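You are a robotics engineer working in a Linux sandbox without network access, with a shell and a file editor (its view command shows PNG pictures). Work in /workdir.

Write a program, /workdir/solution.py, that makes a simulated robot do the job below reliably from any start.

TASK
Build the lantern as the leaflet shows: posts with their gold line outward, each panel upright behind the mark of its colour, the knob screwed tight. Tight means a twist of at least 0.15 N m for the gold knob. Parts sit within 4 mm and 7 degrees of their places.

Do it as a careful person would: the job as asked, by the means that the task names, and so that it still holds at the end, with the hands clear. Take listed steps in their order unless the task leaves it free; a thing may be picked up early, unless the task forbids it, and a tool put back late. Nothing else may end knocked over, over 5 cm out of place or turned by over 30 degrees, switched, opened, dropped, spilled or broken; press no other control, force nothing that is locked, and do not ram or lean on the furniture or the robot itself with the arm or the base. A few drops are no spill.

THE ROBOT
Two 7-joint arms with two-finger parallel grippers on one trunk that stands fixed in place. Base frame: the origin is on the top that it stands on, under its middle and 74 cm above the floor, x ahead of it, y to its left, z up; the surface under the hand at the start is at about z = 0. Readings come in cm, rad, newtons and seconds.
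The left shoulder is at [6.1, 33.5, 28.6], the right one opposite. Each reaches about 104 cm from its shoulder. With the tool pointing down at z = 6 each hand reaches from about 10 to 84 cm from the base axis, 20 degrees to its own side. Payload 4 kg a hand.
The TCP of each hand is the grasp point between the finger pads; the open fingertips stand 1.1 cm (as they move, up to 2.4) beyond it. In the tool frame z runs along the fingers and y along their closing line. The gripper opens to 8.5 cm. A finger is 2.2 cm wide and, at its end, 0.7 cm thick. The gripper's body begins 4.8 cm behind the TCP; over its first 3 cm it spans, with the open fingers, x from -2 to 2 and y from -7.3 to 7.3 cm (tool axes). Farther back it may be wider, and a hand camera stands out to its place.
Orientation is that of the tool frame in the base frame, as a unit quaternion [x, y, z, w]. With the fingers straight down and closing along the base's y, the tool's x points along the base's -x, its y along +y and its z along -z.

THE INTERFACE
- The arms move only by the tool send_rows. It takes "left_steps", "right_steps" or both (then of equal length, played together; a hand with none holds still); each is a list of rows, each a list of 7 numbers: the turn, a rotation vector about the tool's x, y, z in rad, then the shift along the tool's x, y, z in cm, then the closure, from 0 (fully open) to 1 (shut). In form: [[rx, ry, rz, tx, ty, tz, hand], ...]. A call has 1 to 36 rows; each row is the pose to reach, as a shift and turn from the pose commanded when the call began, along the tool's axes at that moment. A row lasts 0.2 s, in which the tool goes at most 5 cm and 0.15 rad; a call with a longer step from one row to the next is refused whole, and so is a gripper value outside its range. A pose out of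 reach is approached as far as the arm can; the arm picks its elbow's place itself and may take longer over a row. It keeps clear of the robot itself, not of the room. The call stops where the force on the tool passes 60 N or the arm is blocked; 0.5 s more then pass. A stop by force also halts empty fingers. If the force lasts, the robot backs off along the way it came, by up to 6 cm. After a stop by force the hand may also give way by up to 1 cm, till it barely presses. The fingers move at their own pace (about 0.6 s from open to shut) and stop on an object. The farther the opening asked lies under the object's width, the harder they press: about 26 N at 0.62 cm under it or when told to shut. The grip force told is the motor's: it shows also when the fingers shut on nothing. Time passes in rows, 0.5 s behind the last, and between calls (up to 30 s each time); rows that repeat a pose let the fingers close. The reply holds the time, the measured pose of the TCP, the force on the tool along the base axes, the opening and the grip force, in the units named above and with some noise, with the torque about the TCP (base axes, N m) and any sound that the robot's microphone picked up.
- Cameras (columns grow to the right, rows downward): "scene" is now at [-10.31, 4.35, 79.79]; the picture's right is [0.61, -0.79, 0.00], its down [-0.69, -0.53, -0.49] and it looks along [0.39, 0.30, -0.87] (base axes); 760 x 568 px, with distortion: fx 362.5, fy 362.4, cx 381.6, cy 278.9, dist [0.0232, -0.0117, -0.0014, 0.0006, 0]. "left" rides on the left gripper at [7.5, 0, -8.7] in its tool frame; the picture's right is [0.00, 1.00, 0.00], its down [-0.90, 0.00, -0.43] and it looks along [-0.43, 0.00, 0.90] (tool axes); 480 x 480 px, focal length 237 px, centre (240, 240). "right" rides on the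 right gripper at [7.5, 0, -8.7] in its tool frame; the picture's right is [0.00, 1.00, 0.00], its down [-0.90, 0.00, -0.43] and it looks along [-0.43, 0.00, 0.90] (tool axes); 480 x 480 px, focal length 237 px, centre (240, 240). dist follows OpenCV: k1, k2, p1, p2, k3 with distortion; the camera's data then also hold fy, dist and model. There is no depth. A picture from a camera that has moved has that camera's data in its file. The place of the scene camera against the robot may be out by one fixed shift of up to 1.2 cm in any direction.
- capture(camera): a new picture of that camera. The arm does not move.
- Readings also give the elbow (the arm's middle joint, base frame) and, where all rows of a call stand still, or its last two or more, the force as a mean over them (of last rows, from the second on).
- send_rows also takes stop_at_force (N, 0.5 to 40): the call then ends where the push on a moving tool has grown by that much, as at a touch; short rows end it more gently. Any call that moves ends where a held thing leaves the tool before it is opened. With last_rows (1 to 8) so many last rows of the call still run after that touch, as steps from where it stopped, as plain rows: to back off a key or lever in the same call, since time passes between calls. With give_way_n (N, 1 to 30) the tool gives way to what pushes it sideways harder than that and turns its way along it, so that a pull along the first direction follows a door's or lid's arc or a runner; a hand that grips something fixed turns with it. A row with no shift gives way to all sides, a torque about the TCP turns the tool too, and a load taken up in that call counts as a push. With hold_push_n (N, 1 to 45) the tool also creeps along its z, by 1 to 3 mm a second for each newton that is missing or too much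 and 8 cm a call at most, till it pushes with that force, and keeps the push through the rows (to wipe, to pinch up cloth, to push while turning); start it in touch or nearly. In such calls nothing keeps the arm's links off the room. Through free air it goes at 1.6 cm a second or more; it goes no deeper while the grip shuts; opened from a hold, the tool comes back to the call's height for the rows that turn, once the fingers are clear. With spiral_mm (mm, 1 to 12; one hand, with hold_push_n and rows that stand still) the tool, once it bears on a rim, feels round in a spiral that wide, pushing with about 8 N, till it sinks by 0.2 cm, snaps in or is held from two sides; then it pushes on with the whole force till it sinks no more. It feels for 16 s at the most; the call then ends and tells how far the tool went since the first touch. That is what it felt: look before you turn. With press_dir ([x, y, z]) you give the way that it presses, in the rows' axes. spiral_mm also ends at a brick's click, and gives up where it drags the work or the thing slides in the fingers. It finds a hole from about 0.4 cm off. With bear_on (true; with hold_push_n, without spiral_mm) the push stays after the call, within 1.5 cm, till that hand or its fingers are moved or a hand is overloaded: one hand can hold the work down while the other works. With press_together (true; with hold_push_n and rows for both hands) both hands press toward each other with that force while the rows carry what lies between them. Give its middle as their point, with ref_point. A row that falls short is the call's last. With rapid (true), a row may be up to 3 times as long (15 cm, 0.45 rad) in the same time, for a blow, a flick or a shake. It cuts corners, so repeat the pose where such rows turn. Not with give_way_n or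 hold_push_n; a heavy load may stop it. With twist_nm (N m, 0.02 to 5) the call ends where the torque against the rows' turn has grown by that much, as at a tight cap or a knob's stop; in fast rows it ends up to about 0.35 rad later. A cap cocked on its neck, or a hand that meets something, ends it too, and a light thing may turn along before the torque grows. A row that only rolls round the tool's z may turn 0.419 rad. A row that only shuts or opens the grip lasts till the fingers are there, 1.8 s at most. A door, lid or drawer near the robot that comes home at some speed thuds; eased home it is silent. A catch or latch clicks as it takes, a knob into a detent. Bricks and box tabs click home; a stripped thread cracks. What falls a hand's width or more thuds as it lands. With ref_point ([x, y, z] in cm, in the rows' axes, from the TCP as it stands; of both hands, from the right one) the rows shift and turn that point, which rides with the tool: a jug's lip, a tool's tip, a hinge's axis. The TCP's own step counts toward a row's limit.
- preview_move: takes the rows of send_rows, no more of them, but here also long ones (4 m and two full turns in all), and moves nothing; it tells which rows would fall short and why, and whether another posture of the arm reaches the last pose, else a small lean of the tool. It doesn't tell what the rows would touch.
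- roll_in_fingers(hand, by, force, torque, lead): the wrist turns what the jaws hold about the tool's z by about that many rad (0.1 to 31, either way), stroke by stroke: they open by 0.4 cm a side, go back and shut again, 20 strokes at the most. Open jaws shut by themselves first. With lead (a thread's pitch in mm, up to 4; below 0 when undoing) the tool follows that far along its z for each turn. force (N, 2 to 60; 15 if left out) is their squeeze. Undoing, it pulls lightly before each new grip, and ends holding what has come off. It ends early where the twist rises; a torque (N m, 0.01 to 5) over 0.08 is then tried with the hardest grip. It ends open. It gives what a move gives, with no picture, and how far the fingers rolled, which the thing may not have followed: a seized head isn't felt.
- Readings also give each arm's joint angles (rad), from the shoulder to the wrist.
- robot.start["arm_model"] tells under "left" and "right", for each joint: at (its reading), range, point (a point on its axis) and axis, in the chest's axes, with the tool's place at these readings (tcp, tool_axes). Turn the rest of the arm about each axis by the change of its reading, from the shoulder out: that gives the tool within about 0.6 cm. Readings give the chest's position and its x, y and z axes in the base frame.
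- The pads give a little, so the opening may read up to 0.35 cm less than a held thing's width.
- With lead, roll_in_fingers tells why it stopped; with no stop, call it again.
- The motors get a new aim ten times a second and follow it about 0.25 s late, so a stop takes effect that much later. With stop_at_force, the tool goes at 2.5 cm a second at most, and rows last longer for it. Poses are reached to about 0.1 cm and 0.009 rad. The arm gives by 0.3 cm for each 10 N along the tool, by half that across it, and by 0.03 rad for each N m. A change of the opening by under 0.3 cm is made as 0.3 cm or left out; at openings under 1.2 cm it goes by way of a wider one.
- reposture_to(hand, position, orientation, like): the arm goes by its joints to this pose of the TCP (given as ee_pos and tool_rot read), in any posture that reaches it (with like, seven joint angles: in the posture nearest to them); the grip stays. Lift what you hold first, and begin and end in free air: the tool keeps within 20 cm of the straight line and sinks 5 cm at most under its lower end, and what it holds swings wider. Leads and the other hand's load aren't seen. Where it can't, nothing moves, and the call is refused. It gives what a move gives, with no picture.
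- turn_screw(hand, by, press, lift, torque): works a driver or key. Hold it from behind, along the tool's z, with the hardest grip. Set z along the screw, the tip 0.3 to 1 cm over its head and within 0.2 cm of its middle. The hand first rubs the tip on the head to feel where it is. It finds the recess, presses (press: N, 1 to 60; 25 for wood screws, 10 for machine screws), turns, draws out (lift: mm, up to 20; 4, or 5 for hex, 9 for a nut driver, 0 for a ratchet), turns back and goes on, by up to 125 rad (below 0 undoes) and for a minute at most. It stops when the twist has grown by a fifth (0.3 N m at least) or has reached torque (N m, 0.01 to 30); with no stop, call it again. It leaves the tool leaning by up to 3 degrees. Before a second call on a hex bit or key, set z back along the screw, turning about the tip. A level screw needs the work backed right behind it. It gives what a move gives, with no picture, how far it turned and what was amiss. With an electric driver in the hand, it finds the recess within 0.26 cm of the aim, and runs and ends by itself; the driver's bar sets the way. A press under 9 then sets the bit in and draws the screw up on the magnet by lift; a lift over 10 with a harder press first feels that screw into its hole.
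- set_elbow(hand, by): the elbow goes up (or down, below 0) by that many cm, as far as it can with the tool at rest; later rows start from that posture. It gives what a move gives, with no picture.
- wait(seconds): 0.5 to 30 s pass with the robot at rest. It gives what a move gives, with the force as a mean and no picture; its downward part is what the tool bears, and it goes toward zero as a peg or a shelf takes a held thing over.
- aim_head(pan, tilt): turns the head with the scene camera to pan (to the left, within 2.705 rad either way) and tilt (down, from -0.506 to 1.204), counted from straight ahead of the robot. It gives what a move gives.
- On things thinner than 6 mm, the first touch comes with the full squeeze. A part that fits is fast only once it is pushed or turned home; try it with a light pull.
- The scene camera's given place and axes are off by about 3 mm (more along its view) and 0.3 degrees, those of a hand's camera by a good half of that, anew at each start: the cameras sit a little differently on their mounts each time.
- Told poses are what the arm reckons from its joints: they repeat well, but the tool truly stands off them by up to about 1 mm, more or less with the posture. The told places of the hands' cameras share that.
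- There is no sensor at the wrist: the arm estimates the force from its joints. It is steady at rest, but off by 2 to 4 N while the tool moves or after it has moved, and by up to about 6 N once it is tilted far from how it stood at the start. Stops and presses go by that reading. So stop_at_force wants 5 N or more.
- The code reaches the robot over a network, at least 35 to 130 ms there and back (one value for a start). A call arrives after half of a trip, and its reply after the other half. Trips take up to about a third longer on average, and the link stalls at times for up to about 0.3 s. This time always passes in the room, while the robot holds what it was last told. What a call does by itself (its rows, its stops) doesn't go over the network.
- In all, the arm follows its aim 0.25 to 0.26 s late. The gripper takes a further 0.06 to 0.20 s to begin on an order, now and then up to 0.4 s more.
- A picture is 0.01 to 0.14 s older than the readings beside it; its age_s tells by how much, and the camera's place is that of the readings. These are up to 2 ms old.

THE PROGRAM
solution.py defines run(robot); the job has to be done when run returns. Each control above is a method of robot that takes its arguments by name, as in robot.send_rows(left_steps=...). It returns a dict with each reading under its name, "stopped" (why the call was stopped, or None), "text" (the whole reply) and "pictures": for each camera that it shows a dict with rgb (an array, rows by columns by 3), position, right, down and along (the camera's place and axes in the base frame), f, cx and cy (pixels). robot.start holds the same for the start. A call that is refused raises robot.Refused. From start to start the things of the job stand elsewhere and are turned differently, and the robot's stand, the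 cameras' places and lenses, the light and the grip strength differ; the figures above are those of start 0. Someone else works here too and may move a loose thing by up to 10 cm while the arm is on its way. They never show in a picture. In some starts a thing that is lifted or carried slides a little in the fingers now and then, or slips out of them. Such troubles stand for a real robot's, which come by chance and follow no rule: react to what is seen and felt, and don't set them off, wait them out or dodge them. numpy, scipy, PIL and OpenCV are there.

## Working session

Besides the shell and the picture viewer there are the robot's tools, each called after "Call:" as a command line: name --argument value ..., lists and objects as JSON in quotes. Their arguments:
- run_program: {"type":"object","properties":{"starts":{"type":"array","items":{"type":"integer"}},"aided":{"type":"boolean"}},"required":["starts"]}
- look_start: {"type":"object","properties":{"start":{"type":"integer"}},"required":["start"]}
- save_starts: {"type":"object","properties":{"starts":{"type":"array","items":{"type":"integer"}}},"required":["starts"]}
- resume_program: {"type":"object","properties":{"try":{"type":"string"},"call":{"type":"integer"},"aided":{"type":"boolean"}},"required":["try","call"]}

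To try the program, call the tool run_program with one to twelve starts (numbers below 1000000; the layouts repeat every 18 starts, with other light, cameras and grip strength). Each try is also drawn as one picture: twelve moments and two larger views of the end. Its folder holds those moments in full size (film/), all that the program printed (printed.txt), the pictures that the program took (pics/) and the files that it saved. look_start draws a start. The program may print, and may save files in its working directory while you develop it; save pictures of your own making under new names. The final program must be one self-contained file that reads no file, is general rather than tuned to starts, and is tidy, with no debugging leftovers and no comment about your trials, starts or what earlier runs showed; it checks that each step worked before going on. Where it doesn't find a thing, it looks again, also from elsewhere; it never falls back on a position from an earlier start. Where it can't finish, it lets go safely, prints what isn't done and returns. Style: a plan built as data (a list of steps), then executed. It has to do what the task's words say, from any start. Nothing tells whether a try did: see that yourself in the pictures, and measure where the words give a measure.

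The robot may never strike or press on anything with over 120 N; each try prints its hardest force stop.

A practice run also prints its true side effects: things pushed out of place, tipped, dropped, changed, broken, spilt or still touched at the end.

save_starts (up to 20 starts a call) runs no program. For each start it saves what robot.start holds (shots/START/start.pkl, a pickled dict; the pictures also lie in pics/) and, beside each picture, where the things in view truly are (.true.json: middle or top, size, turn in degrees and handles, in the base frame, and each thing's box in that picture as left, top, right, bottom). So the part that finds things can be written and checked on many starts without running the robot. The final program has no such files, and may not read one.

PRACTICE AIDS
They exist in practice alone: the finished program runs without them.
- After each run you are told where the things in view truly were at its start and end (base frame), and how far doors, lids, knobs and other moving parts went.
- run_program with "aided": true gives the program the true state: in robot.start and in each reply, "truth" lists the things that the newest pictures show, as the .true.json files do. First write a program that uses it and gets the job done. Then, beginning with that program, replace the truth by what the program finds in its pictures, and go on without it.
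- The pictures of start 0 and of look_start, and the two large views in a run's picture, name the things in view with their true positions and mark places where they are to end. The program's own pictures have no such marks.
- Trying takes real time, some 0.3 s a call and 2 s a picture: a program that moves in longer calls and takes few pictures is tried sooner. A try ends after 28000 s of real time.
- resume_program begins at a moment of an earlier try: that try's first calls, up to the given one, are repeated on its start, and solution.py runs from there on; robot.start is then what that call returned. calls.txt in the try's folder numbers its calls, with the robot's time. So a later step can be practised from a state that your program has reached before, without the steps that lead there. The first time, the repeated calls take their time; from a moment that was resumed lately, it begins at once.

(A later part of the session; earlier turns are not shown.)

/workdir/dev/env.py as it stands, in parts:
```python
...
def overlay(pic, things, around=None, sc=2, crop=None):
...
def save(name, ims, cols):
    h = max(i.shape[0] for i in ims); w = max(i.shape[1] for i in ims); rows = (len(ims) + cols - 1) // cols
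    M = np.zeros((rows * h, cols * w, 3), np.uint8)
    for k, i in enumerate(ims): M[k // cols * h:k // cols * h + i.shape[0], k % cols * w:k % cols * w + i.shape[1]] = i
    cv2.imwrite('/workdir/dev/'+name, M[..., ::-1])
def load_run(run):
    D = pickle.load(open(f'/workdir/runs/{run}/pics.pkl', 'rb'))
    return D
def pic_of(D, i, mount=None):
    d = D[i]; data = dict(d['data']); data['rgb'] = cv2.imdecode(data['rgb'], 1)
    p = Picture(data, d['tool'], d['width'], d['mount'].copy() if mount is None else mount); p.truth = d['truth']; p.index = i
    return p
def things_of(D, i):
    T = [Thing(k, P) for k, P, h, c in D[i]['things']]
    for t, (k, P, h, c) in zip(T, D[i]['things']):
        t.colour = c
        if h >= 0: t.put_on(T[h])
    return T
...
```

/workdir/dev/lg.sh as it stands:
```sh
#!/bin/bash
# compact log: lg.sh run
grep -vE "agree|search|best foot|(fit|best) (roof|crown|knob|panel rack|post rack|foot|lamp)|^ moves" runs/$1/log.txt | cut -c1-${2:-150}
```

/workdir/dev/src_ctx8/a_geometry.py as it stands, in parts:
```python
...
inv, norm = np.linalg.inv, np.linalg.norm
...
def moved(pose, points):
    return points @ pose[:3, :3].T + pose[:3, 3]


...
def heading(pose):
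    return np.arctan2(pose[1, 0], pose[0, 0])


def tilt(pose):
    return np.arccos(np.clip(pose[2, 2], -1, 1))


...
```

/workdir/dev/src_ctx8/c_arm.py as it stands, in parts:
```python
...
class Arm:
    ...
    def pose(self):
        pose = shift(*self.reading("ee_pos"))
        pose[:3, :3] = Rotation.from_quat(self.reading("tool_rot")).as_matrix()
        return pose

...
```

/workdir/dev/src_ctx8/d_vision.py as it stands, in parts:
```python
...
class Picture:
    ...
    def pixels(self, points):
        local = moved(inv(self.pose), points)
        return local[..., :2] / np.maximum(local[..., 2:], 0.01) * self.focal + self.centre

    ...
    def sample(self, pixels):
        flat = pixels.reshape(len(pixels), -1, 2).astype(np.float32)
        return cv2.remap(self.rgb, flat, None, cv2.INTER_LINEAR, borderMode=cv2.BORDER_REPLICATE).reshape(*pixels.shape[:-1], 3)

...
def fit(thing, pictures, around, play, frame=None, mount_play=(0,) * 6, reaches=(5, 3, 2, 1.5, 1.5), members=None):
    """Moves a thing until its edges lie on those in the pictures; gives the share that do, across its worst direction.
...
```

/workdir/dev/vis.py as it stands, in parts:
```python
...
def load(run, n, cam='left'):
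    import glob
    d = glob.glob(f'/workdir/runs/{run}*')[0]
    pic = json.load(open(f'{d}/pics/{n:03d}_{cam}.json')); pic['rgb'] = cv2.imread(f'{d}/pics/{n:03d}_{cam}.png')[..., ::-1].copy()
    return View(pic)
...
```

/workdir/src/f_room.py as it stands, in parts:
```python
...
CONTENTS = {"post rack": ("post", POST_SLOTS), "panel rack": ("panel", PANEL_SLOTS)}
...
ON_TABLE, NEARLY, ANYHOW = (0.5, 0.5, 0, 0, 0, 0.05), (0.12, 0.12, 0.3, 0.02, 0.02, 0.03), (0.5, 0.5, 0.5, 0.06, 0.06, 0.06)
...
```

```bash
cd /workdir; grep -n "ASSEMBLE" runs/030_start88/log.txt | tail -12; awk '/ASSEMBLE.*panel/{c++} c>=5' runs/030_start88/log.txt | cut -c1-170 | head -100
```

```text
311:ASSEMBLE #349 panel
348:ASSEMBLE #380 panel
373:ASSEMBLE #410 panel
391:ASSEMBLE #442 panel
494:ASSEMBLE #483 panel
548:ASSEMBLE #509 panel
602:ASSEMBLE #535 panel
678:ASSEMBLE #561 panel
733:ASSEMBLE #587 panel
786:ASSEMBLE #613 panel
849:ASSEMBLE #639 panel
931:ASSEMBLE #665 panel
ASSEMBLE #410 panel
 moves panel ['7.5@32', '8.7@40'] q [-0.01 0.39 0.00 2.39 0.40 0.84 0.28] [-0.41 0.37 0.00 2.11 -1.02 0.50 -1.39] 0.4s
  fit panel rack [114, 115] s0.83 d [-0.04 -0.03 0.00] [0 0 1] z 0.00 
  best panel [114, 115] [0.73 0.73 0.49] d [-0.06 0.01 0.00] [-22 -0 -1] z 0.60 T [0.09 0.01 0.01] yaw -0.1 tilt 3/3
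  pinch panel t946 w 6.15 lean 32
  fit foot [116, 117] s0.71 d [-0.12 -0.02 0.00] [0 0 -4] z 0.00 T [0.04 -0.09 0.05] yaw -0.2 tilt 0/0
  search foot 0.49 [47.5 41.8 0.0]
  fit foot [116, 117] s0.82 d [-0.42 -0.21 0.00] [0 0 40] z 0.00 T [0.03 -0.08 0.05] yaw -0.3 tilt 0/0
  best foot [116, 117] [0.71 0.71] d [-0.02 -0.01 0.00] [0 0 -3] z 0.00 T [0.04 -0.10 0.05] yaw -0.2 tilt 0/0
  best foot [116, 117] [0.71 0.37 0.35] d [-0.00 -0.00 0.00] [0 0 0] z 0.00 T [0.04 -0.10 0.05] yaw -0.2 tilt 0/0
LOWER #427
  best panel [119] [0.94 0.55 0.49] d [-12.23 10.79 -0.01] [-8 5 -5] z 15.97 T [-0.45 6.03 -13.97] yaw 59.6 tilt 0/1
CHECK_SEATED #438 panel
  fit foot [120, 121] s0.67 d [-0.08 -0.00 0.00] [0 0 3] z 0.00 T [0.08 -0.09 0.05] yaw -0.5 tilt 0/0
  search foot 0.32 [47.0 42.0 0.0]
  best foot [120, 121] [0.68] d [0.00 -0.00 0.00] [0 0 0] z 0.00 T [0.08 -0.09 0.05] yaw -0.5 tilt 0/0
  best foot [120, 121] [0.68 0.35 0.31] d [0.00 0.00 0.00] [0 0 0] z 0.00 T [0.08 -0.09 0.05] yaw -0.5 tilt 0/0
  fit panel [120, 121] s0.91 d [-0.00 0.05 -0.01] [-5 0 9] z 1.99 T [0.03 0.03 0.01] yaw 0.0 tilt 0/0
ASSEMBLE #442 panel
 moves panel ['8.6@40'] q [-0.01 0.47 0.00 2.42 0.49 0.88 0.19] [-0.74 0.74 0.00 1.49 -0.53 1.42 -0.67] 0.1s
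  fit panel rack [122, 123] s0.61 d [-0.01 -0.01 0.00] [0 0 -1] z 0.00 
  search panel rack 0.58 [22.4 45.6 0.0]
  fit panel rack [122, 123] s0.60 d [0.11 -0.20 0.00] [0 0 7] z 0.00 
  fit panel rack [122, 123] s0.70 d [0.47 -0.19 0.00] [0 0 7] z 0.00 
  fit panel rack [122, 123] s0.25 d [-0.07 -0.01 0.00] [0 0 13] z 0.00 
  fit panel rack [122, 123] s0.24 d [-0.18 0.07 0.00] [0 0 -1] z 0.00 
  fit panel rack [122, 123] s0.55 d [0.33 0.20 0.00] [0 0 -15] z 0.00 
  fit panel rack [122, 123] s0.23 d [-0.13 -0.10 0.00] [0 0 -6] z 0.00 
  best panel rack [122, 123] [0.70 0.60] d [-0.00 0.00 0.00] [0 0 -0] z 0.00 
  best panel rack [122, 123] [0.71 0.61 0.55] d [-0.00 -0.00 0.00] [0 0 0] z 0.00 
  best panel [122, 123] [0.22 0.19 0.19] d [0.17 0.00 -0.00] [-48 0 0] z 0.60 T [-1.21 0.68 0.02] yaw -0.1 tilt 3/5
  TROUBLE assemble the panel is not in its slot
RECOVER #449
  fit roof [129, 130] s0.79 d [0.01 0.13 0.00] [0 0 -2] z 0.00 T [0.11 0.01 0.00] yaw -0.1 tilt 0/0
  search roof 0.89 [37.4 16.9 0.0]
  fit roof [129, 130] s0.79 d [0.10 0.15 0.00] [0 0 60] z 0.00 T [0.11 0.01 0.00] yaw -0.1 tilt 0/0
  fit roof [129, 130] s0.32 d [0.07 -0.70 0.00] [0 0 3] z 0.00 T [0.33 -0.92 0.00] yaw 16.8 tilt 0/0
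  fit roof [129, 130] s0.24 d [0.48 0.09 0.00] [0 0 17] z 0.00 T [1.92 -0.05 0.00] yaw 24.5 tilt 0/0
  fit roof [129, 130] s0.22 d [0.31 -0.06 0.00] [0 0 3] z 0.00 T [2.22 -3.41 0.00] yaw -27.3 tilt 0/0
  fit roof [129, 130] s0.24 d [-0.11 -0.16 0.00] [0 0 -47] z 0.00 T [3.83 1.15 0.00] yaw 21.8 tilt 0/0
  fit roof [129, 130] s0.44 d [-0.40 0.00 0.00] [0 0 64] z 0.00 T [-1.24 0.44 0.00] yaw -0.0 tilt 0/0
  best roof [129, 130] [0.79 0.79] d [-0.00 -0.00 0.00] [0 0 0] z 0.00 T [0.11 0.01 0.00] yaw -0.1 tilt 0/0
  best roof [129, 130] [0.79 0.79 0.79] d [0.00 -0.00 0.00] [0 0 0] z 0.00 T [0.11 0.01 0.00] yaw -0.1 tilt 0/0
  fit foot [129, 130] s0.70 d [0.10 -0.04 0.00] [0 0 -3] z 0.00 T [0.06 0.02 0.05] yaw -0.3 tilt 0/0
  search foot 0.59 [47.1 41.9 0.0]
  fit foot [129, 130] s0.81 d [-0.07 -0.05 0.00] [0 0 36] z 0.00 T [0.06 0.02 0.05] yaw -0.4 tilt 0/0
  fit foot [129, 130] s0.49 d [0.54 0.22 0.00] [0 0 -2] z 0.00 T [1.11 0.08 0.05] yaw 0.2 tilt 0/0
  best foot [129, 130] [0.71 0.70] d [-0.00 0.00 0.00] [0 0 -1] z 0.00 T [0.06 0.02 0.05] yaw -0.3 tilt 0/0
  best foot [129, 130] [0.70 0.42 0.40] d [0.00 0.00 0.00] [0 0 -0] z 0.00 T [0.06 0.02 0.05] yaw -0.3 tilt 0/0
  fit crown [129, 130] s0.77 d [-0.03 0.09 0.00] [0 0 6] z 0.00 T [0.10 0.14 0.00] yaw -0.2 tilt 0/0
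  search crown 0.92 [70.3 63.8 0.0]
  fit crown [129, 130] s0.76 d [0.43 -0.38 0.00] [0 0 21] z 0.00 T [0.11 0.14 0.00] yaw -0.2 tilt 0/0
  fit crown [129, 130] s0.76 d [1.46 0.52 0.00] [0 0 -38] z 0.00 T [0.11 0.14 0.00] yaw -0.2 tilt 0/0
  fit crown [129, 130] s0.74 d [2.24 0.67 0.00] [0 0 104] z 0.00 T [0.13 0.15 0.00] yaw 0.1 tilt 0/0
  fit crown [129, 130] s0.76 d [2.18 0.55 0.00] [0 0 2] z 0.00 T [0.12 0.14 0.00] yaw -0.2 tilt 0/0
  fit crown [129, 130] s0.47 d [1.24 1.55 0.00] [0 0 84] z 0.00 T [0.60 0.33 0.00] yaw 4.8 tilt 0/0
  fit crown [129, 130] s0.40 d [0.58 0.89 0.00] [0 0 -176] z 0.00 T [1.97 0.06 0.00] yaw -4.4 tilt 0/0
  best crown [129, 130] [0.77 0.77] d [-0.00 -0.00 0.00] [0 0 -1] z 0.00 T [0.11 0.14 0.00] yaw -0.1 tilt 0/0
  best crown [129, 130] [0.77 0.77 0.77] d [-0.01 -0.00 0.00] [0 0 0] z 0.00 T [0.11 0.14 0.00] yaw -0.2 tilt 0/0
  fit post rack [129, 130] s0.78 d [0.01 -0.22 0.00] [0 0 -1] z 0.00 
  search post rack 0.86 [55.0 80.5 0.0]
  fit post rack [129, 130] s0.78 d [-0.36 0.90 0.00] [0 0 46] z 0.00 
  fit post rack [129, 130] s0.43 d [0.04 0.66 0.00] [0 0 -44] z 0.00 
  fit post rack [129, 130] s0.37 d [-0.25 0.13 0.00] [0 0 97] z 0.00 
  fit post rack [129, 130] s0.26 d [0.28 0.09 0.00] [0 0 17] z 0.00 
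  fit post rack [129, 130] s0.29 d [-0.29 -0.28 0.00] [0 0 6] z 0.00 
  fit post rack [129, 130] s0.46 d [-0.00 0.58 0.00] [0 0 226] z 0.00 
  best post rack [129, 130] [0.78 0.78] d [-0.00 0.00 0.00] [0 0 0] z 0.00 
  best post rack [129, 130] [0.79 0.78 0.78] d [-0.00 0.00 0.00] [0 0 0] z 0.00 
  fit panel rack [129, 130] s0.57 d [-0.03 0.11 0.00] [0 0 4] z 0.00 
  search panel rack 0.74 [22.7 45.4 0.0]
  fit panel rack [129, 130] s0.88 d [0.09 0.04 0.00] [0 0 38] z 0.00 
  fit panel rack [129, 130] s0.30 d [0.11 0.03 0.00] [0 0 35] z 0.00 
  fit panel rack [129, 130] s0.28 d [-0.01 0.09 0.00] [0 0 -15] z 0.00 
  fit panel rack [129, 130] s0.31 d [0.11 0.31 0.00] [0 0 -20] z 0.00 
  fit panel rack [129, 130] s0.28 d [0.05 0.28 0.00] [0 0 18] z 0.00 
  fit panel rack [129, 130] s0.26 d [-0.10 0.05 0.00] [0 0 -19] z 0.00 
  best panel rack [129, 130] [0.88 0.57] d [-0.00 0.00 0.00] [0 0 -0] z 0.00 
  best panel rack [129, 130] [0.88 0.64 0.54] d [0.00 -0.00 0.00] [0 0 0] z 0.00 
  fit knob [129, 130] s0.79 d [-0.25 0.00 0.00] [0 -0 0] z 0.00 
  search knob 0.80 [38.1 59.6 0.0]
  fit knob [129, 130] s0.79 d [-0.08 0.04 0.00] [-0 -0 4] z 0.00 
  fit knob [129, 130] s0.59 d [-0.16 -0.06 0.43] [-62 0 -23] z 1.74 
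  fit knob [129, 130] s0.51 d [0.00 0.17 0.42] [107 0 -0] z 1.35 
  fit knob [129, 130] s0.42 d [-0.00 -0.30 -0.13] [-114 0 0] z 1.35 
  fit knob [129, 130] s0.39 d [0.00 -0.03 -0.26] [-58 -0 0] z 1.35 
  best knob [129, 130] [0.80 0.80 0.80] d [0.00 -0.00 0.00] [-0 -0 3] z 0.00 
  best knob [129, 130] [0.80 0.79] d [0.00 0.00 0.00] [0 0 -6] z 0.00 
  agree knob 0.17
  agree knob -0.05
  best knob [129, 130] [0.81 0.42 0.42] d [-0.00 -0.00 0.00] [-0 0 -0] z 0.00 
FIND_LOST #466 panel
  agree panel 0.23
  agree panel 0.17
  agree panel 0.21
  agree panel 0.24
  agree panel 0.19
  agree panel 0.22
  agree panel 0.12
  best panel [133, 134] [0.67 0.62 0.41] d [0.05 -0.03 -0.08] [-112 -11 2] z 0.53 T [-0.73 0.36 0.17] yaw -0.2 tilt 3/11
```

View /workdir/runs/030_start88/film.png

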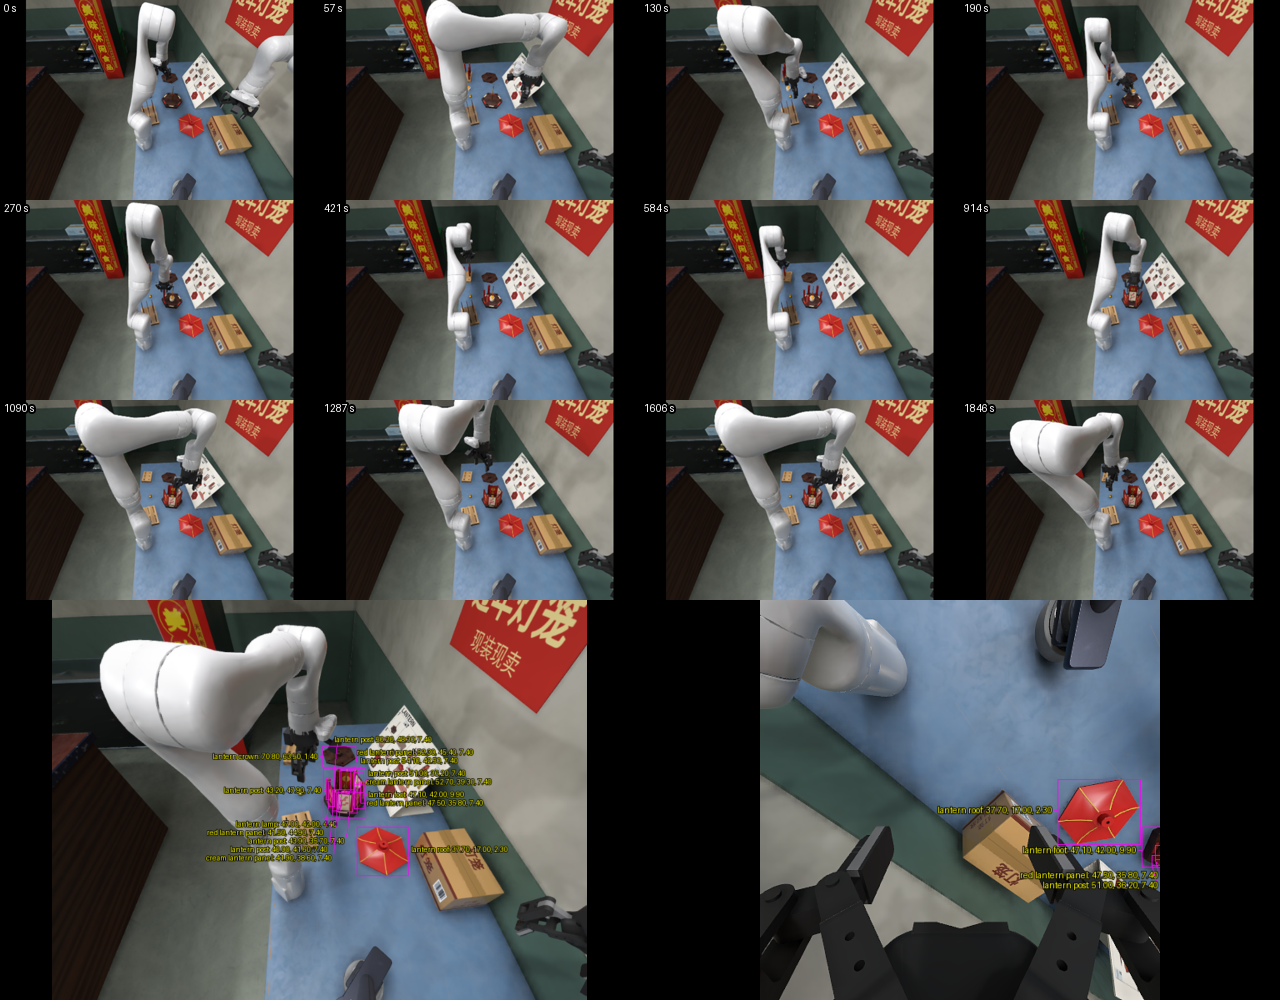

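```bash
cd /workdir && dev/lg.sh 030_start88 170 | awk '/FIND_LOST/{c++} c>=1' | head -70; cat > dev/t51.py <<'E'
exec(open('/workdir/dev/env.py').read())
D=load_run('030_start88'); ims=[]
T=things_of(D,122); rack=[t for t in T if t.kind=='panel rack'][0]
for i in (122,123,131,132,133,134):
    p=pic_of(D,i); ims.append(overlay(p,rack.group,T,sc=1)); print(i,p.pose[:3,3],[(t['centre'],t['yaw'],t['tilt']) for t in p.truth if 'cream' in t['name'] and t['centre'][0]<25 or 'holder' in t['name']])
print(rack.middle,np.degrees(heading(rack.pose)),rack.load[0].middle,np.degrees(tilt(rack.load[0].pose)))
save('o.png',ims,3)
E
python dev/t51.py
```

```text
FIND_LOST #466 panel
  best panel [133, 134] [0.67 0.62 0.41] d [0.05 -0.03 -0.08] [-112 -11 2] z 0.53 T [-0.73 0.36 0.17] yaw -0.2 tilt 3/11
  fallen panel 0.16 [-0.1 33.8 10.4] 118
  fit panel [133, 134] s0.19 d [0.14 0.97 0.43] [7 7 282] z 10.85 T [11.45 10.59 -2.31] yaw -36.6 tilt 3/118
  fit panel [133, 134] s0.16 d [0.31 0.56 0.44] [162 -6 -159] z 9.29 T [12.02 11.54 -1.12] yaw -39.2 tilt 3/114
  fit panel [133, 134] s0.17 d [-0.13 -0.24 0.01] [-40 37 -53] z 5.93 T [12.39 11.16 -2.70] yaw -42.6 tilt 3/59
  fit panel [133, 134] s0.15 d [0.15 0.51 0.04] [182 -35 -211] z 4.63 T [12.96 11.58 -1.37] yaw -56.0 tilt 3/60
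  fit panel [133, 134] s0.15 d [-0.26 0.38 0.32] [62 82 56] z 9.39 T [11.36 11.63 -1.92] yaw -19.8 tilt 3/106
  fit panel [133, 134] s0.16 d [-0.42 -0.75 0.14] [-2 85 235] z 9.98 T [11.60 10.89 -1.98] yaw -36.5 tilt 3/112
  fallen panel 0.18 [14.9 39.2 1.5] 94
  fit panel [129, 130] s0.53 d [0.09 0.60 0.70] [-118 74 9] z 2.07 T [23.27 0.55 5.16] yaw -82.6 tilt 0/88
  fit panel [129, 130] s0.53 d [0.37 1.58 0.66] [-37 83 -185] z 2.04 T [23.27 0.56 5.18] yaw -83.1 tilt 0/88
  fit panel [129, 130] s0.58 d [0.25 1.53 0.58] [69 66 140] z 2.18 T [23.23 0.58 5.20] yaw -82.8 tilt 0/90
  fit panel [129, 130] s0.58 d [-0.13 1.57 0.80] [96 165 34] z 2.22 T [23.22 0.57 5.19] yaw -82.6 tilt 0/90
  fit panel [129, 130] s0.57 d [0.60 1.67 1.24] [132 -8 -173] z 2.13 T [23.23 0.58 5.24] yaw -82.7 tilt 0/90
  fit panel [129, 130] s0.62 d [1.42 1.75 0.89] [-5 -169 124] z 2.15 T [23.23 0.57 5.20] yaw -82.8 tilt 0/89
EXAMINE #475 panel
  fit panel [137, 138] s0.44 d [-0.03 -0.13 -0.01] [-3 1 -24] z 2.02 T [-1.39 0.20 3.91] yaw 89.1 tilt 3/89
  best panel [137, 138] [0.95 0.95 0.95] d [-0.02 -1.00 0.08] [26 50 -3091] z 1.02 T [-1.55 0.20 5.09] yaw -89.9 tilt 3/91
  fit panel [137, 138] s0.70 d [-0.06 -0.33 -0.02] [-19 3 -4] z 1.35 T [-1.52 0.19 4.86] yaw -89.7 tilt 3/92
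ASSEMBLE #483 panel
SET_ASIDE #483 panel
  TROUBLE assemble no grip takes the panel off its place
RECOVER #483
FIND_LOST #500 panel
  best panel [148, 149] [1.09 0.83 0.81] d [0.01 0.00 -0.01] [1 -5 -0] z 1.35 T [-1.49 0.20 4.86] yaw 90.0 tilt 3/92
ASSEMBLE #509 panel
SET_ASIDE #509 panel
  TROUBLE assemble no grip takes the panel off its place
RECOVER #509
FIND_LOST #526 panel
  best panel [159, 160] [1.06 0.88 0.79] d [-0.03 -0.05 -0.03] [1 -2 0] z 1.41 T [-1.46 0.20 4.80] yaw -89.9 tilt 3/92
ASSEMBLE #535 panel
SET_ASIDE #535 panel
  TROUBLE assemble no grip takes the panel off its place
RECOVER #535
FIND_LOST #552 panel
  best panel [170, 171] [0.85 0.81 0.79] d [-0.19 -0.76 -0.11] [1 -24 5] z 2.12 T [-1.22 0.08 4.08] yaw 88.9 tilt 3/92
ASSEMBLE #561 panel
SET_ASIDE #561 panel
  TROUBLE assemble no grip takes the panel off its place
RECOVER #561
FIND_LOST #578 panel
  best panel [181, 182] [0.87 0.83 0.76] d [0.04 -0.15 0.00] [-194 45 4] z 2.27 T [-1.36 0.34 4.98] yaw -88.5 tilt 3/103
ASSEMBLE #587 panel
SET_ASIDE #587 panel
  TROUBLE assemble no grip takes the panel off its place
RECOVER #587
FIND_LOST #604 panel
  best panel [192, 193] [0.88 0.87 0.86] d [-0.00 -0.03 -0.00] [3 6 4] z 2.30 T [-1.38 0.35 4.93] yaw -88.2 tilt 3/103
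ASSEMBLE #613 panel
SET_ASIDE #613 panel
  TROUBLE assemble no grip takes the panel off its place
RECOVER #613
FIND_LOST #630 panel
  best panel [203, 204] [0.90 0.89 0.87] d [-0.01 -0.02 -0.01] [4 5 4] z 2.29 T [-1.37 0.34 4.94] yaw -88.2 tilt 3/103
ASSEMBLE #639 panel
SET_ASIDE #639 panel
  TROUBLE assemble no grip takes the panel off its place
RECOVER #639
FIND_LOST #656 panel
  best panel [214, 215] [0.87 0.86 0.86] d [-0.05 -0.06 -0.00] [3 8 5] z 2.33 T [-1.36 0.33 4.91] yaw -88.0 tilt 3/103
ASSEMBLE #665 panel
SET_ASIDE #665 panel
  TROUBLE assemble no grip takes the panel off its place
GIVE_UP #665
END mount [-0.01  -0.002 -0.418  0.001  0.002  0.001] cpu 458 wall 1630 rss 537
122 [30.384 35.083 19.134] [([16.9, 44.5, 6.0], -125.0, 3), ([22.8, 45.5, 1.1], -125.0, 0)]
123 [30.344 41.043 19.154] [([16.9, 44.5, 6.0], -125.0, 3), ([22.8, 45.5, 1.1], -125.0, 0)]
131 [37.415 54.762 39.076] [([16.9, 44.5, 6.0], -125.0, 3)]
132 [17.826 62.361 39.117] [([16.9, 44.5, 6.0], -125.0, 3), ([22.8, 45.5, 1.1], -125.0, 0)]
133 [10.083 43.806 39.086] [([16.9, 44.5, 6.0], -125.0, 3), ([22.8, 45.5, 1.1], -125.0, 0)]
134 [29.449 35.456 39.107] [([16.9, 44.5, 6.0], -125.0, 3)]
[22.786 45.477  1.1  ] 55.12015143070758 [16.948 44.436  5.997] 1.9479372271404212
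```

View /workdir/dev/o.png

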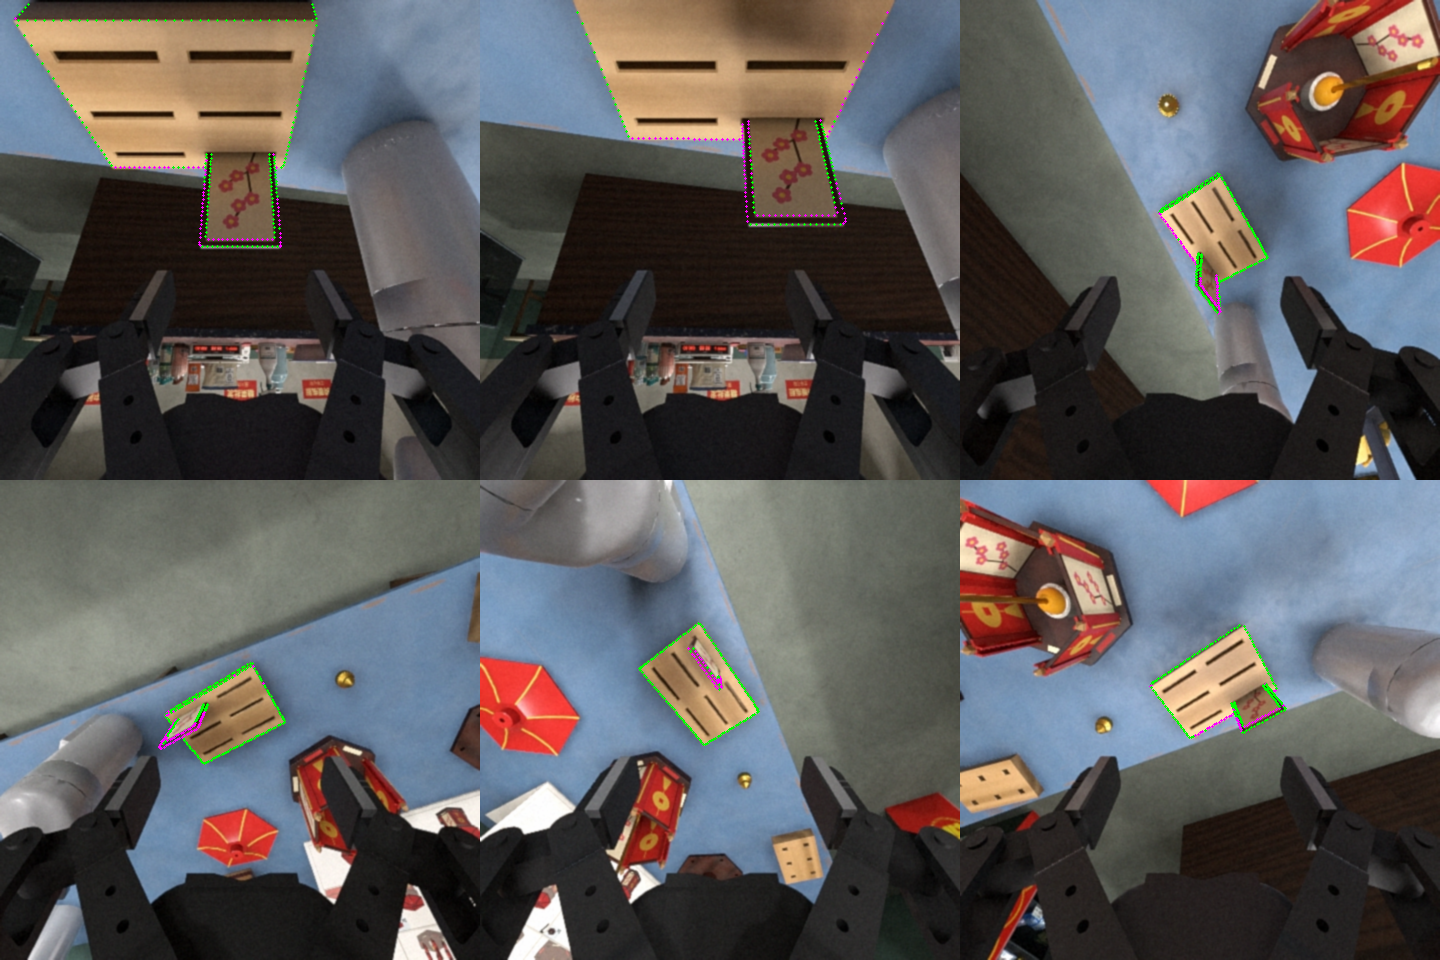

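```bash
cd /workdir && cat > dev/t52.py <<'E'
exec(open('/workdir/dev/env.py').read())
D=load_run('030_start88'); ims=[]
T=things_of(D,140); 
T2=[t for t in T if t.kind=='panel' and not t.holder]; print([(t.middle,np.degrees(tilt(t.pose))) for t in T2])
for i in (135,136,137,138):
    p=pic_of(D,i); ims.append(overlay(p,T2,T,sc=3,crop=(T2[0].middle,65)))
save('o.png',ims,4)
E
python dev/t52.py; for s in 84 85; do echo == $s; grep -B9 -A22 "TROUBLE check_seated" runs/030_start$s/log.txt | grep -vE "roof|crown|knob|rack|search" | cut -c1-160; grep -A8 "FIND_LOST.*panel" runs/030_start$s/log.txt | cut -c1-160; done
```

```text
[]
== 84
  fit foot [118, 119] s0.87 d [0.45 0.19 0.00] [0 0 11] z 0.00 T [-0.01 -0.01 0.05] yaw 0.1 tilt 0/0
  best foot [118, 119] [0.65 0.65] d [-0.00 0.00 0.00] [0 0 3] z 0.00 T [-0.01 -0.02 0.05] yaw -0.1 tilt 0/0
  agree foot 0.26
  agree foot 0.26
  agree foot 0.23
  best foot [118, 119] [0.65 0.37 0.35] d [-0.00 0.00 0.00] [0 0 0] z 0.00 T [-0.01 -0.02 0.05] yaw -0.1 tilt 0/0
  fit panel [118, 119] s0.44 d [0.01 0.06 0.05] [3 -4 -8] z 2.05 T [-0.04 0.02 -0.05] yaw 0.4 tilt 0/0
  agree panel 0.00
  TROUBLE check_seated the panel does not sit in its place
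  TROUBLE assemble the panel does not sit in its place
RECOVER #436
  fit foot [125, 126] s0.58 d [0.10 -0.05 0.00] [0 0 -5] z 0.00 T [-0.04 0.09 0.05] yaw 0.2 tilt 0/0
  fit foot [125, 126] s0.69 d [0.01 -0.07 0.00] [0 0 -18] z 0.00 T [-0.04 0.09 0.05] yaw -0.0 tilt 0/0
  best foot [125, 126] [0.58 0.58] d [-0.00 -0.01 0.00] [0 0 -3] z 0.00 T [-0.04 0.09 0.05] yaw 0.2 tilt 0/0
  best foot [125, 126] [0.58 0.34 0.32] d [-0.00 -0.00 0.00] [0 0 0] z 0.00 T [-0.04 0.09 0.05] yaw 0.2 tilt 0/0
FIND_LOST #453 panel
  agree panel 0.16
  best panel [129, 130] [0.87 0.80 0.70] d [-0.22 0.06 -0.08] [1 -0 6] z 1.92 T [-0.25 -0.01 0.08] yaw -0.4 tilt 0/0
ASSEMBLE #462 panel
ASSEMBLE #462 panel
 moves panel ['5.6@25'] q [-0.32 0.32 0.00 2.40 0.51 0.72 0.54] [-0.26 0.64 0.00 1.54 0.24 1.35 0.48] 0.5s
  fit panel rack [131, 132] s0.76 d [-0.08 0.00 0.00] [0 0 2] z 0.00 
  search panel rack 0.53 [22.8 43.2 0.0]
  fit panel rack [131, 132] s0.39 d [-0.10 0.15 0.00] [0 0 -19] z 0.00 
== 85
  fit foot [158, 159] s0.74 d [0.10 -0.07 0.00] [0 0 -20] z 0.00 T [-0.05 0.03 0.05] yaw 0.1 tilt 0/0
  best foot [158, 159] [0.62 0.62] d [-0.01 0.01 0.00] [0 0 1] z 0.00 T [-0.04 0.02 0.05] yaw 0.1 tilt 0/0
  agree foot 0.15
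  agree foot 0.16
  agree foot 0.25
  agree foot 0.22
  best foot [158, 159] [0.61 0.36 0.31] d [0.00 -0.00 0.00] [0 0 -0] z 0.00 T [-0.04 0.02 0.05] yaw 0.1 tilt 0/0
  fit panel [158, 159] s0.38 d [-0.01 0.10 0.13] [10 -2 10] z 2.13 T [-0.03 -0.05 -0.12] yaw -0.5 tilt 0/1
  agree panel 0.14
  TROUBLE check_seated the panel does not sit in its place
  TROUBLE assemble the panel does not sit in its place
RECOVER #578
  fit foot [165, 166] s0.55 d [0.03 0.03 0.00] [0 0 -0] z 0.00 T [-0.08 -0.01 0.05] yaw 0.1 tilt 0/0
  fit foot [165, 166] s0.64 d [-0.53 -0.00 0.00] [0 0 24] z 0.00 T [-0.09 -0.00 0.05] yaw 0.1 tilt 0/0
  best foot [165, 166] [0.55 0.55] d [-0.02 0.01 0.00] [0 0 1] z 0.00 T [-0.08 -0.01 0.05] yaw 0.0 tilt 0/0
  best foot [165, 166] [0.55 0.37 0.36] d [-0.00 0.00 0.00] [0 0 -0] z 0.00 T [-0.07 -0.01 0.05] yaw 0.1 tilt 0/0
FIND_LOST #595 panel
  best panel [169, 170] [0.92 0.74 0.71] d [-0.03 0.06 -0.10] [-3 -7 -8] z 1.90 T [-0.08 -0.08 0.10] yaw 0.5 tilt 0/0
ASSEMBLE #604 panel
ASSEMBLE #604 panel
 moves panel ['8.3@40', '9.1@32', '12.2@40'] q [0.35 0.47 0.00 2.41 0.47 0.89 0.20] [0.25 0.60 0.00 1.80 0.78 1.09 0.84] 0.3s
  fit panel rack [171, 172] s0.70 d [0.00 -0.03 0.00] [0 0 5] z 0.00 
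  search panel rack 0.73 [20.8 44.6 0.0]
  fit panel rack [171, 172] s0.28 d [0.13 -0.14 0.00] [0 0 -23] z 0.00 
  fit panel rack [171, 172] s0.22 d [0.03 0.09 0.00] [0 0 -19] z 0.00 Traceback (most recent call last):
  File "/workdir/dev/t52.py", line 6, in <module>
    p=pic_of(D,i); ims.append(overlay(p,T2,T,sc=3,crop=(T2[0].middle,65)))
                                                        ~~^^^
IndexError: list index out of range
```

View /workdir/dev/o.png

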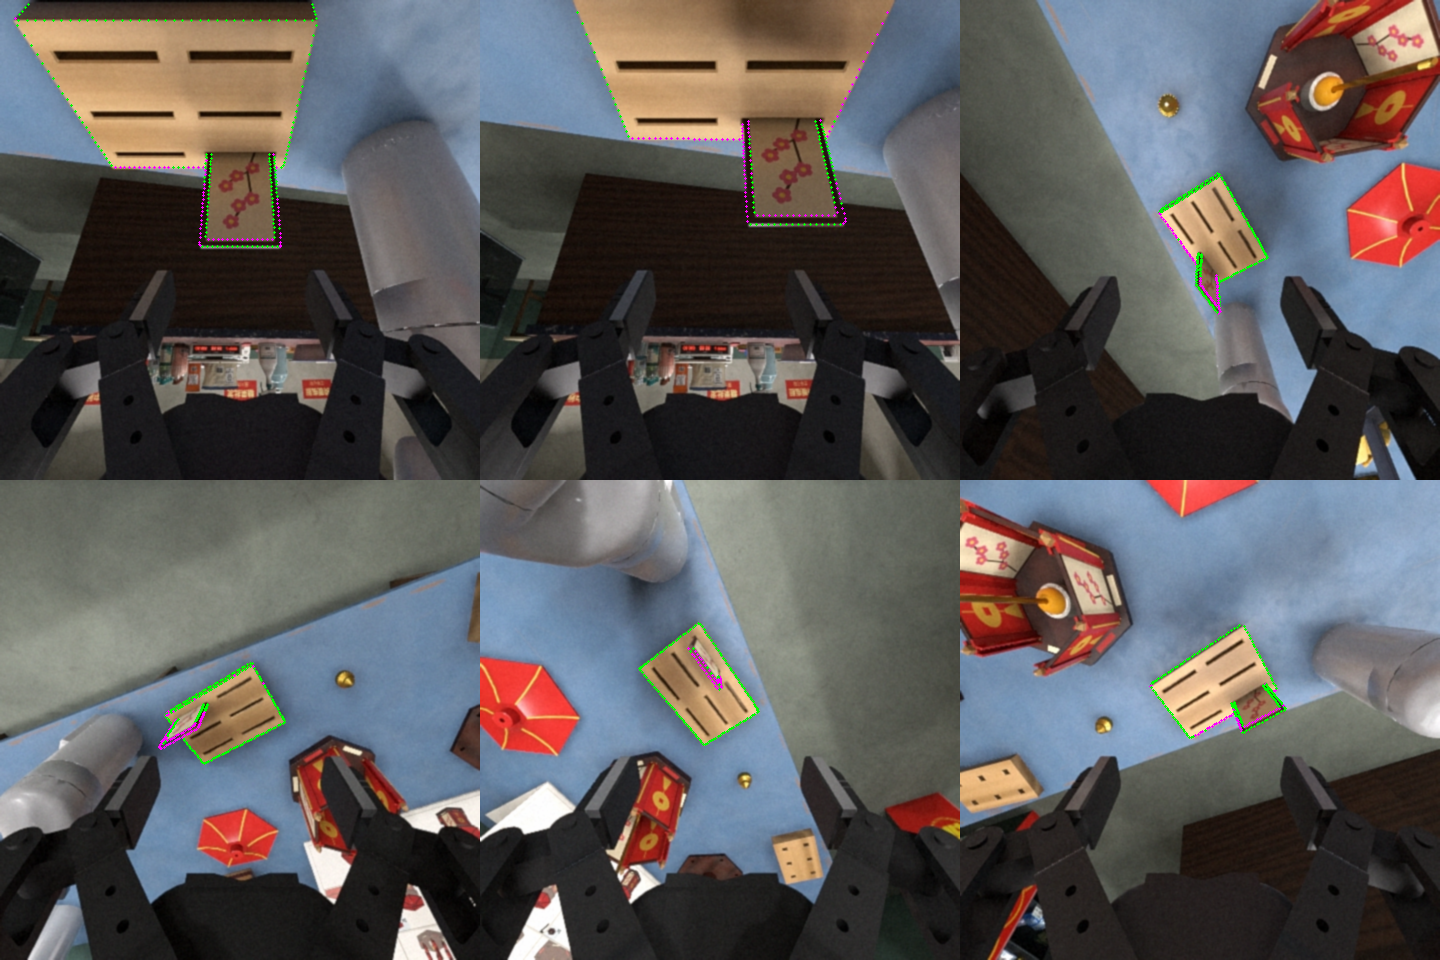

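```bash
cd /workdir && dev/lg.sh 030_start60 160 | awk '/ASSEMBLE.*panel/{c++} c>=4' | grep -v "^  fit panel" | head -90
```

```text
ASSEMBLE #398 panel
  best panel [116, 117] [0.72 0.72 0.41] d [-0.02 0.03 -0.00] [-13 0 -2] z 0.60 T [-0.04 0.02 0.01] yaw 0.3 tilt 3/3
  pinch panel t900 w 6.16 lean 25
   #409 repo t908 [37.61 34.24 24.87] e [-21.08 -10.84 -5.80] F [0 1 0] w 0.6 heard: thud stopped (left hand): the held thing left the tool; the commanded pose 
  TROUBLE assemble the part slipped out of the fingers
RECOVER #409
FIND_LOST #426 panel
  best panel [127, 128] [0.45 0.42 0.40] d [10.71 10.52 -13.44] [-14 89 -1517] z 0.50 T [-2.50 2.90 0.11] yaw -0.7 tilt 3/4
  fallen panel 0.12 [29.1 43.3 1.3] 86
EXAMINE #435 panel
  best panel [131, 132] [0.64 0.64 0.59] d [0.06 -0.13 0.05] [-8 -8 28] z 1.69 T [-4.91 0.21 4.19] yaw 87.4 tilt 3/89
ASSEMBLE #443 panel
SET_ASIDE #443 panel
  best panel [133, 134] [0.69 0.69 0.65] d [-0.01 0.05 -0.00] [-4 0 -2] z 0.60 T [-0.03 0.00 0.01] yaw 0.2 tilt 3/2
  pinch panel t1042 w 6.16 lean 40
LOWER #460
  best panel [138] [0.95 0.54 0.51] d [-6.01 0.20 -0.07] [-6 -0 0] z 15.86 T [5.39 -2.82 -13.86] yaw -60.1 tilt 0/1
CHECK_SEATED #471 panel
ASSEMBLE #475 panel
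SET_ASIDE #475 panel
SET_ASIDE #475 panel
  best panel [141, 142] [0.89 0.89 0.88] d [-0.00 -0.03 0.00] [29 -0 0] z 0.60 T [0.05 0.11 -0.00] yaw 0.1 tilt 3/1
  pinch panel t1131 w 6.16 lean 65
LOWER #489
  best panel [143] [0.66 0.38 0.34] d [0.04 -4.27 12.36] [-7 47 -3140] z 13.01 T [-0.02 -0.04 -0.01] yaw 0.1 tilt 2/1
   #492 send t1152 [21.08 39.46 10.95] e [0.00 -0.02 0.81] F [1 1 5] w 6.16 TOUCH
  best panel [144, 145] [0.50 0.47 0.47] d [0.09 -0.01 0.00] [-7 0 -0] z 0.60 T [-0.01 0.07 0.00] yaw -0.1 tilt 3/0
SET_ASIDE #499 panel
  best panel [146, 147] [0.53 0.46 0.42] d [-0.03 -0.02 0.00] [-21 -0 -1] z 0.60 T [-0.11 0.13 0.00] yaw 0.0 tilt 3/2
  pinch panel t1184 w 6.16 lean 32
LOWER #515
  best panel [151] [0.91 0.83 0.40] d [12.40 -10.63 -0.08] [-19 -1 -3] z 15.91 T [-5.53 -3.05 -13.91] yaw -60.0 tilt 0/1
CHECK_SEATED #526 panel
ASSEMBLE #530 panel
SET_ASIDE #530 panel
  TROUBLE assemble no grip takes the panel off its place
RECOVER #530
FIND_LOST #547 panel
  best panel [163, 164] [0.49 0.48 0.44] d [-0.01 -0.40 -0.07] [-98 4 3] z 2.14 T [5.05 -4.12 -0.11] yaw 75.5 tilt 77/95
  fallen panel 0.19 [1.3 37.3 9.5] 109
  fallen panel 0.19 [1.4 37.2 9.9] 113
  fallen panel 0.19 [1.8 37.0 10.5] 119
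EXAMINE #588 panel
  best panel [178, 179] [0.25 0.25 0.25] d [0.00 0.00 0.00] [0 -0 0] z 8.93 T [-33.67 50.01 -1.86] yaw -73.7 tilt 0/86
  TROUBLE find_lost the panel is lost
  TROUBLE recover the panel is lost
RECOVER #593
FIND_LOST #611 panel
  best panel [189, 190] [0.52 0.46 0.42] d [-0.01 -0.34 0.00] [-96 5 5] z 2.09 T [5.11 -4.07 -0.07] yaw 75.5 tilt 77/94
  fallen panel 0.19 [1.9 37.2 10.1] 117
  fallen panel 0.18 [9.5 32.6 5.4] 70
  fallen panel 0.19 [10.7 32.6 5.3] 66
  TROUBLE find_lost the panel is lost
  TROUBLE recover the panel is lost
RECOVER #651
FIND_LOST #668 panel
  best panel [213, 214] [0.49 0.47 0.45] d [-0.03 -0.14 0.02] [9 7 3] z 1.89 T [5.12 -4.03 -0.44] yaw 75.6 tilt 77/88
  fallen panel 0.19 [1.5 37.5 9.2] 109
EXAMINE #677 panel
  best panel [217, 218] [1.23 1.23 1.23] d [0.00 -0.00 10.80] [-3142 -0 0] z 0.31 T [-0.02 -0.03 0.04] yaw -0.2 tilt 77/77
ASSEMBLE #685 panel
SET_ASIDE #685 panel
  pinch panel t1720 w 6.16 lean 35
LOWER #699
  best panel [221] [0.79 0.75 0.51] d [1.22 -9.84 13.88] [1328 -189 148] z 13.01 T [0.09 -0.12 0.09] yaw 0.4 tilt 0/0
   #702 send t1740 [30.87 40.57 9.98] e [0.03 -0.01 0.76] F [0 1 3] w 6.16 TOUCH
  best panel [222, 223] [0.77 0.68 0.67] d [0.01 0.05 0.00] [8 0 -2] z 0.60 T [0.03 0.04 -0.00] yaw 0.2 tilt 0/0
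  best panel [224, 225] [0.78 0.50 0.37] d [0.02 -0.01 0.00] [-2 0 1] z 0.60 T [0.01 0.01 -0.00] yaw 0.2 tilt 0/0
  pinch panel t1763 w 6.16 lean 10
LOWER #727
  best panel [229] [0.95 0.86 0.67] d [8.30 2.06 -0.10] [-14 -3 6] z 15.87 T [0.03 0.03 0.14] yaw -0.3 tilt 1/1
CHECK_SEATED #735 panel
ASSEMBLE #739 crown
  pinch crown t1838 w 3.44 lean 12
LOWER #756
   #764 send t1876 [53.41 47.79 16.59] e [0.07 -0.02 0.90] F [0 -0 0] w 3.44 TOUCH
CHECK_SEATED #767 crown
ASSEMBLE #771 roof
  pinch roof t1900 w 2.84 lean -12
LOWER #791
   #798 send t1939 [53.73 48.40 20.44] e [0.05 0.03 0.80] F [-1 0 2] w 2.84 TOUCH
CHECK_SEATED #801 roof
SCREW_KNOB #805 knob
SET_ASIDE #805 knob
  pinch knob t1968 w 2.80 lean 45
LOWER #817
   #823 send t1990 [34.97 60.16 2.65] e [0.00 0.02 0.79] F [-0 1 -1] w 2.68 TOUCH
  pinch knob t2018 w 2.80 lean 0
LOWER #850
   #856 send t2058 [53.52 48.07 22.43] e [-0.01 -0.02 0.77] F [-1 0 0] w 2.76 TOUCH
```

```bash
cd /workdir && cat > dev/t53.py <<'E'
exec(open('/workdir/dev/env.py').read())
ims=[]
for run in ('030_start88','030_start86','029_start77'):
  D=load_run(run)
  print({t['name']:t['size'] for d in D for t in d['truth'] if 'holder' in t['name']})
  for kind in ('panel rack','post rack'):
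    best=[]
    for i in range(60,len(D)):
        T=things_of(D,i); r=[t for t in T if t.kind==kind]
        if not r or len(r[0].load)>1: continue
        r=r[0]; d=D[i]['data']; v=r.middle-d['position']; 
        if v@d['along']/norm(v)>.8 and v[2]/norm(v)<-.75: best.append((norm(v),i))
    if not best: continue
    i=min(best)[1]; T=things_of(D,i); r=[t for t in T if t.kind==kind][0]; p=pic_of(D,i); tr=[t for d in D[i-5:] for t in d['truth'] if t['name']==kind.split()[0]+' holder']
    fit(r,[p],T,ON_TABLE,members=[r])
    g=np.stack(np.meshgrid(np.arange(-10,10,.04),np.arange(-10,10,.04)),-1); g=np.concatenate([g,np.full((500,500,1),2.2)],-1)
    im=p.sample(p.pixels(moved(r.pose,g))).astype(np.uint8).copy()
    for c in r.shape.solid.corners: cv2.circle(im,tuple(((c[:2]+10)/.04).astype(int)),2,(255,0,0),-1)
    for s in CONTENTS[kind][1]:
        h=np.array((3.3,.3) if kind[1]=='a' else (.625,.625)); cv2.rectangle(im,tuple(((s[:2,3]-h+10)/.04).round().astype(int)),tuple(((s[:2,3]+h+10)/.04).round().astype(int)),(0,255,0),1)
    ims.append(im); print(run,kind,i,min(best)[0])
save('o.png',ims,3)
E
python dev/t53.py
```

```text
{'panel holder': [17.0, 11.6, 2.2], 'post holder': [16.0, 9.6, 2.2]}
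030_start88 panel rack 122 21.804919404661657
030_start88 post rack 74 29.36856201442462
{'panel holder': [17.0, 11.6, 2.2], 'post holder': [16.0, 9.6, 2.2]}
030_start86 panel rack 126 22.989860358599042
030_start86 post rack 76 28.153027342276037
{}
029_start77 panel rack 127 23.63409752365724
029_start77 post rack 75 28.337338510671504
```

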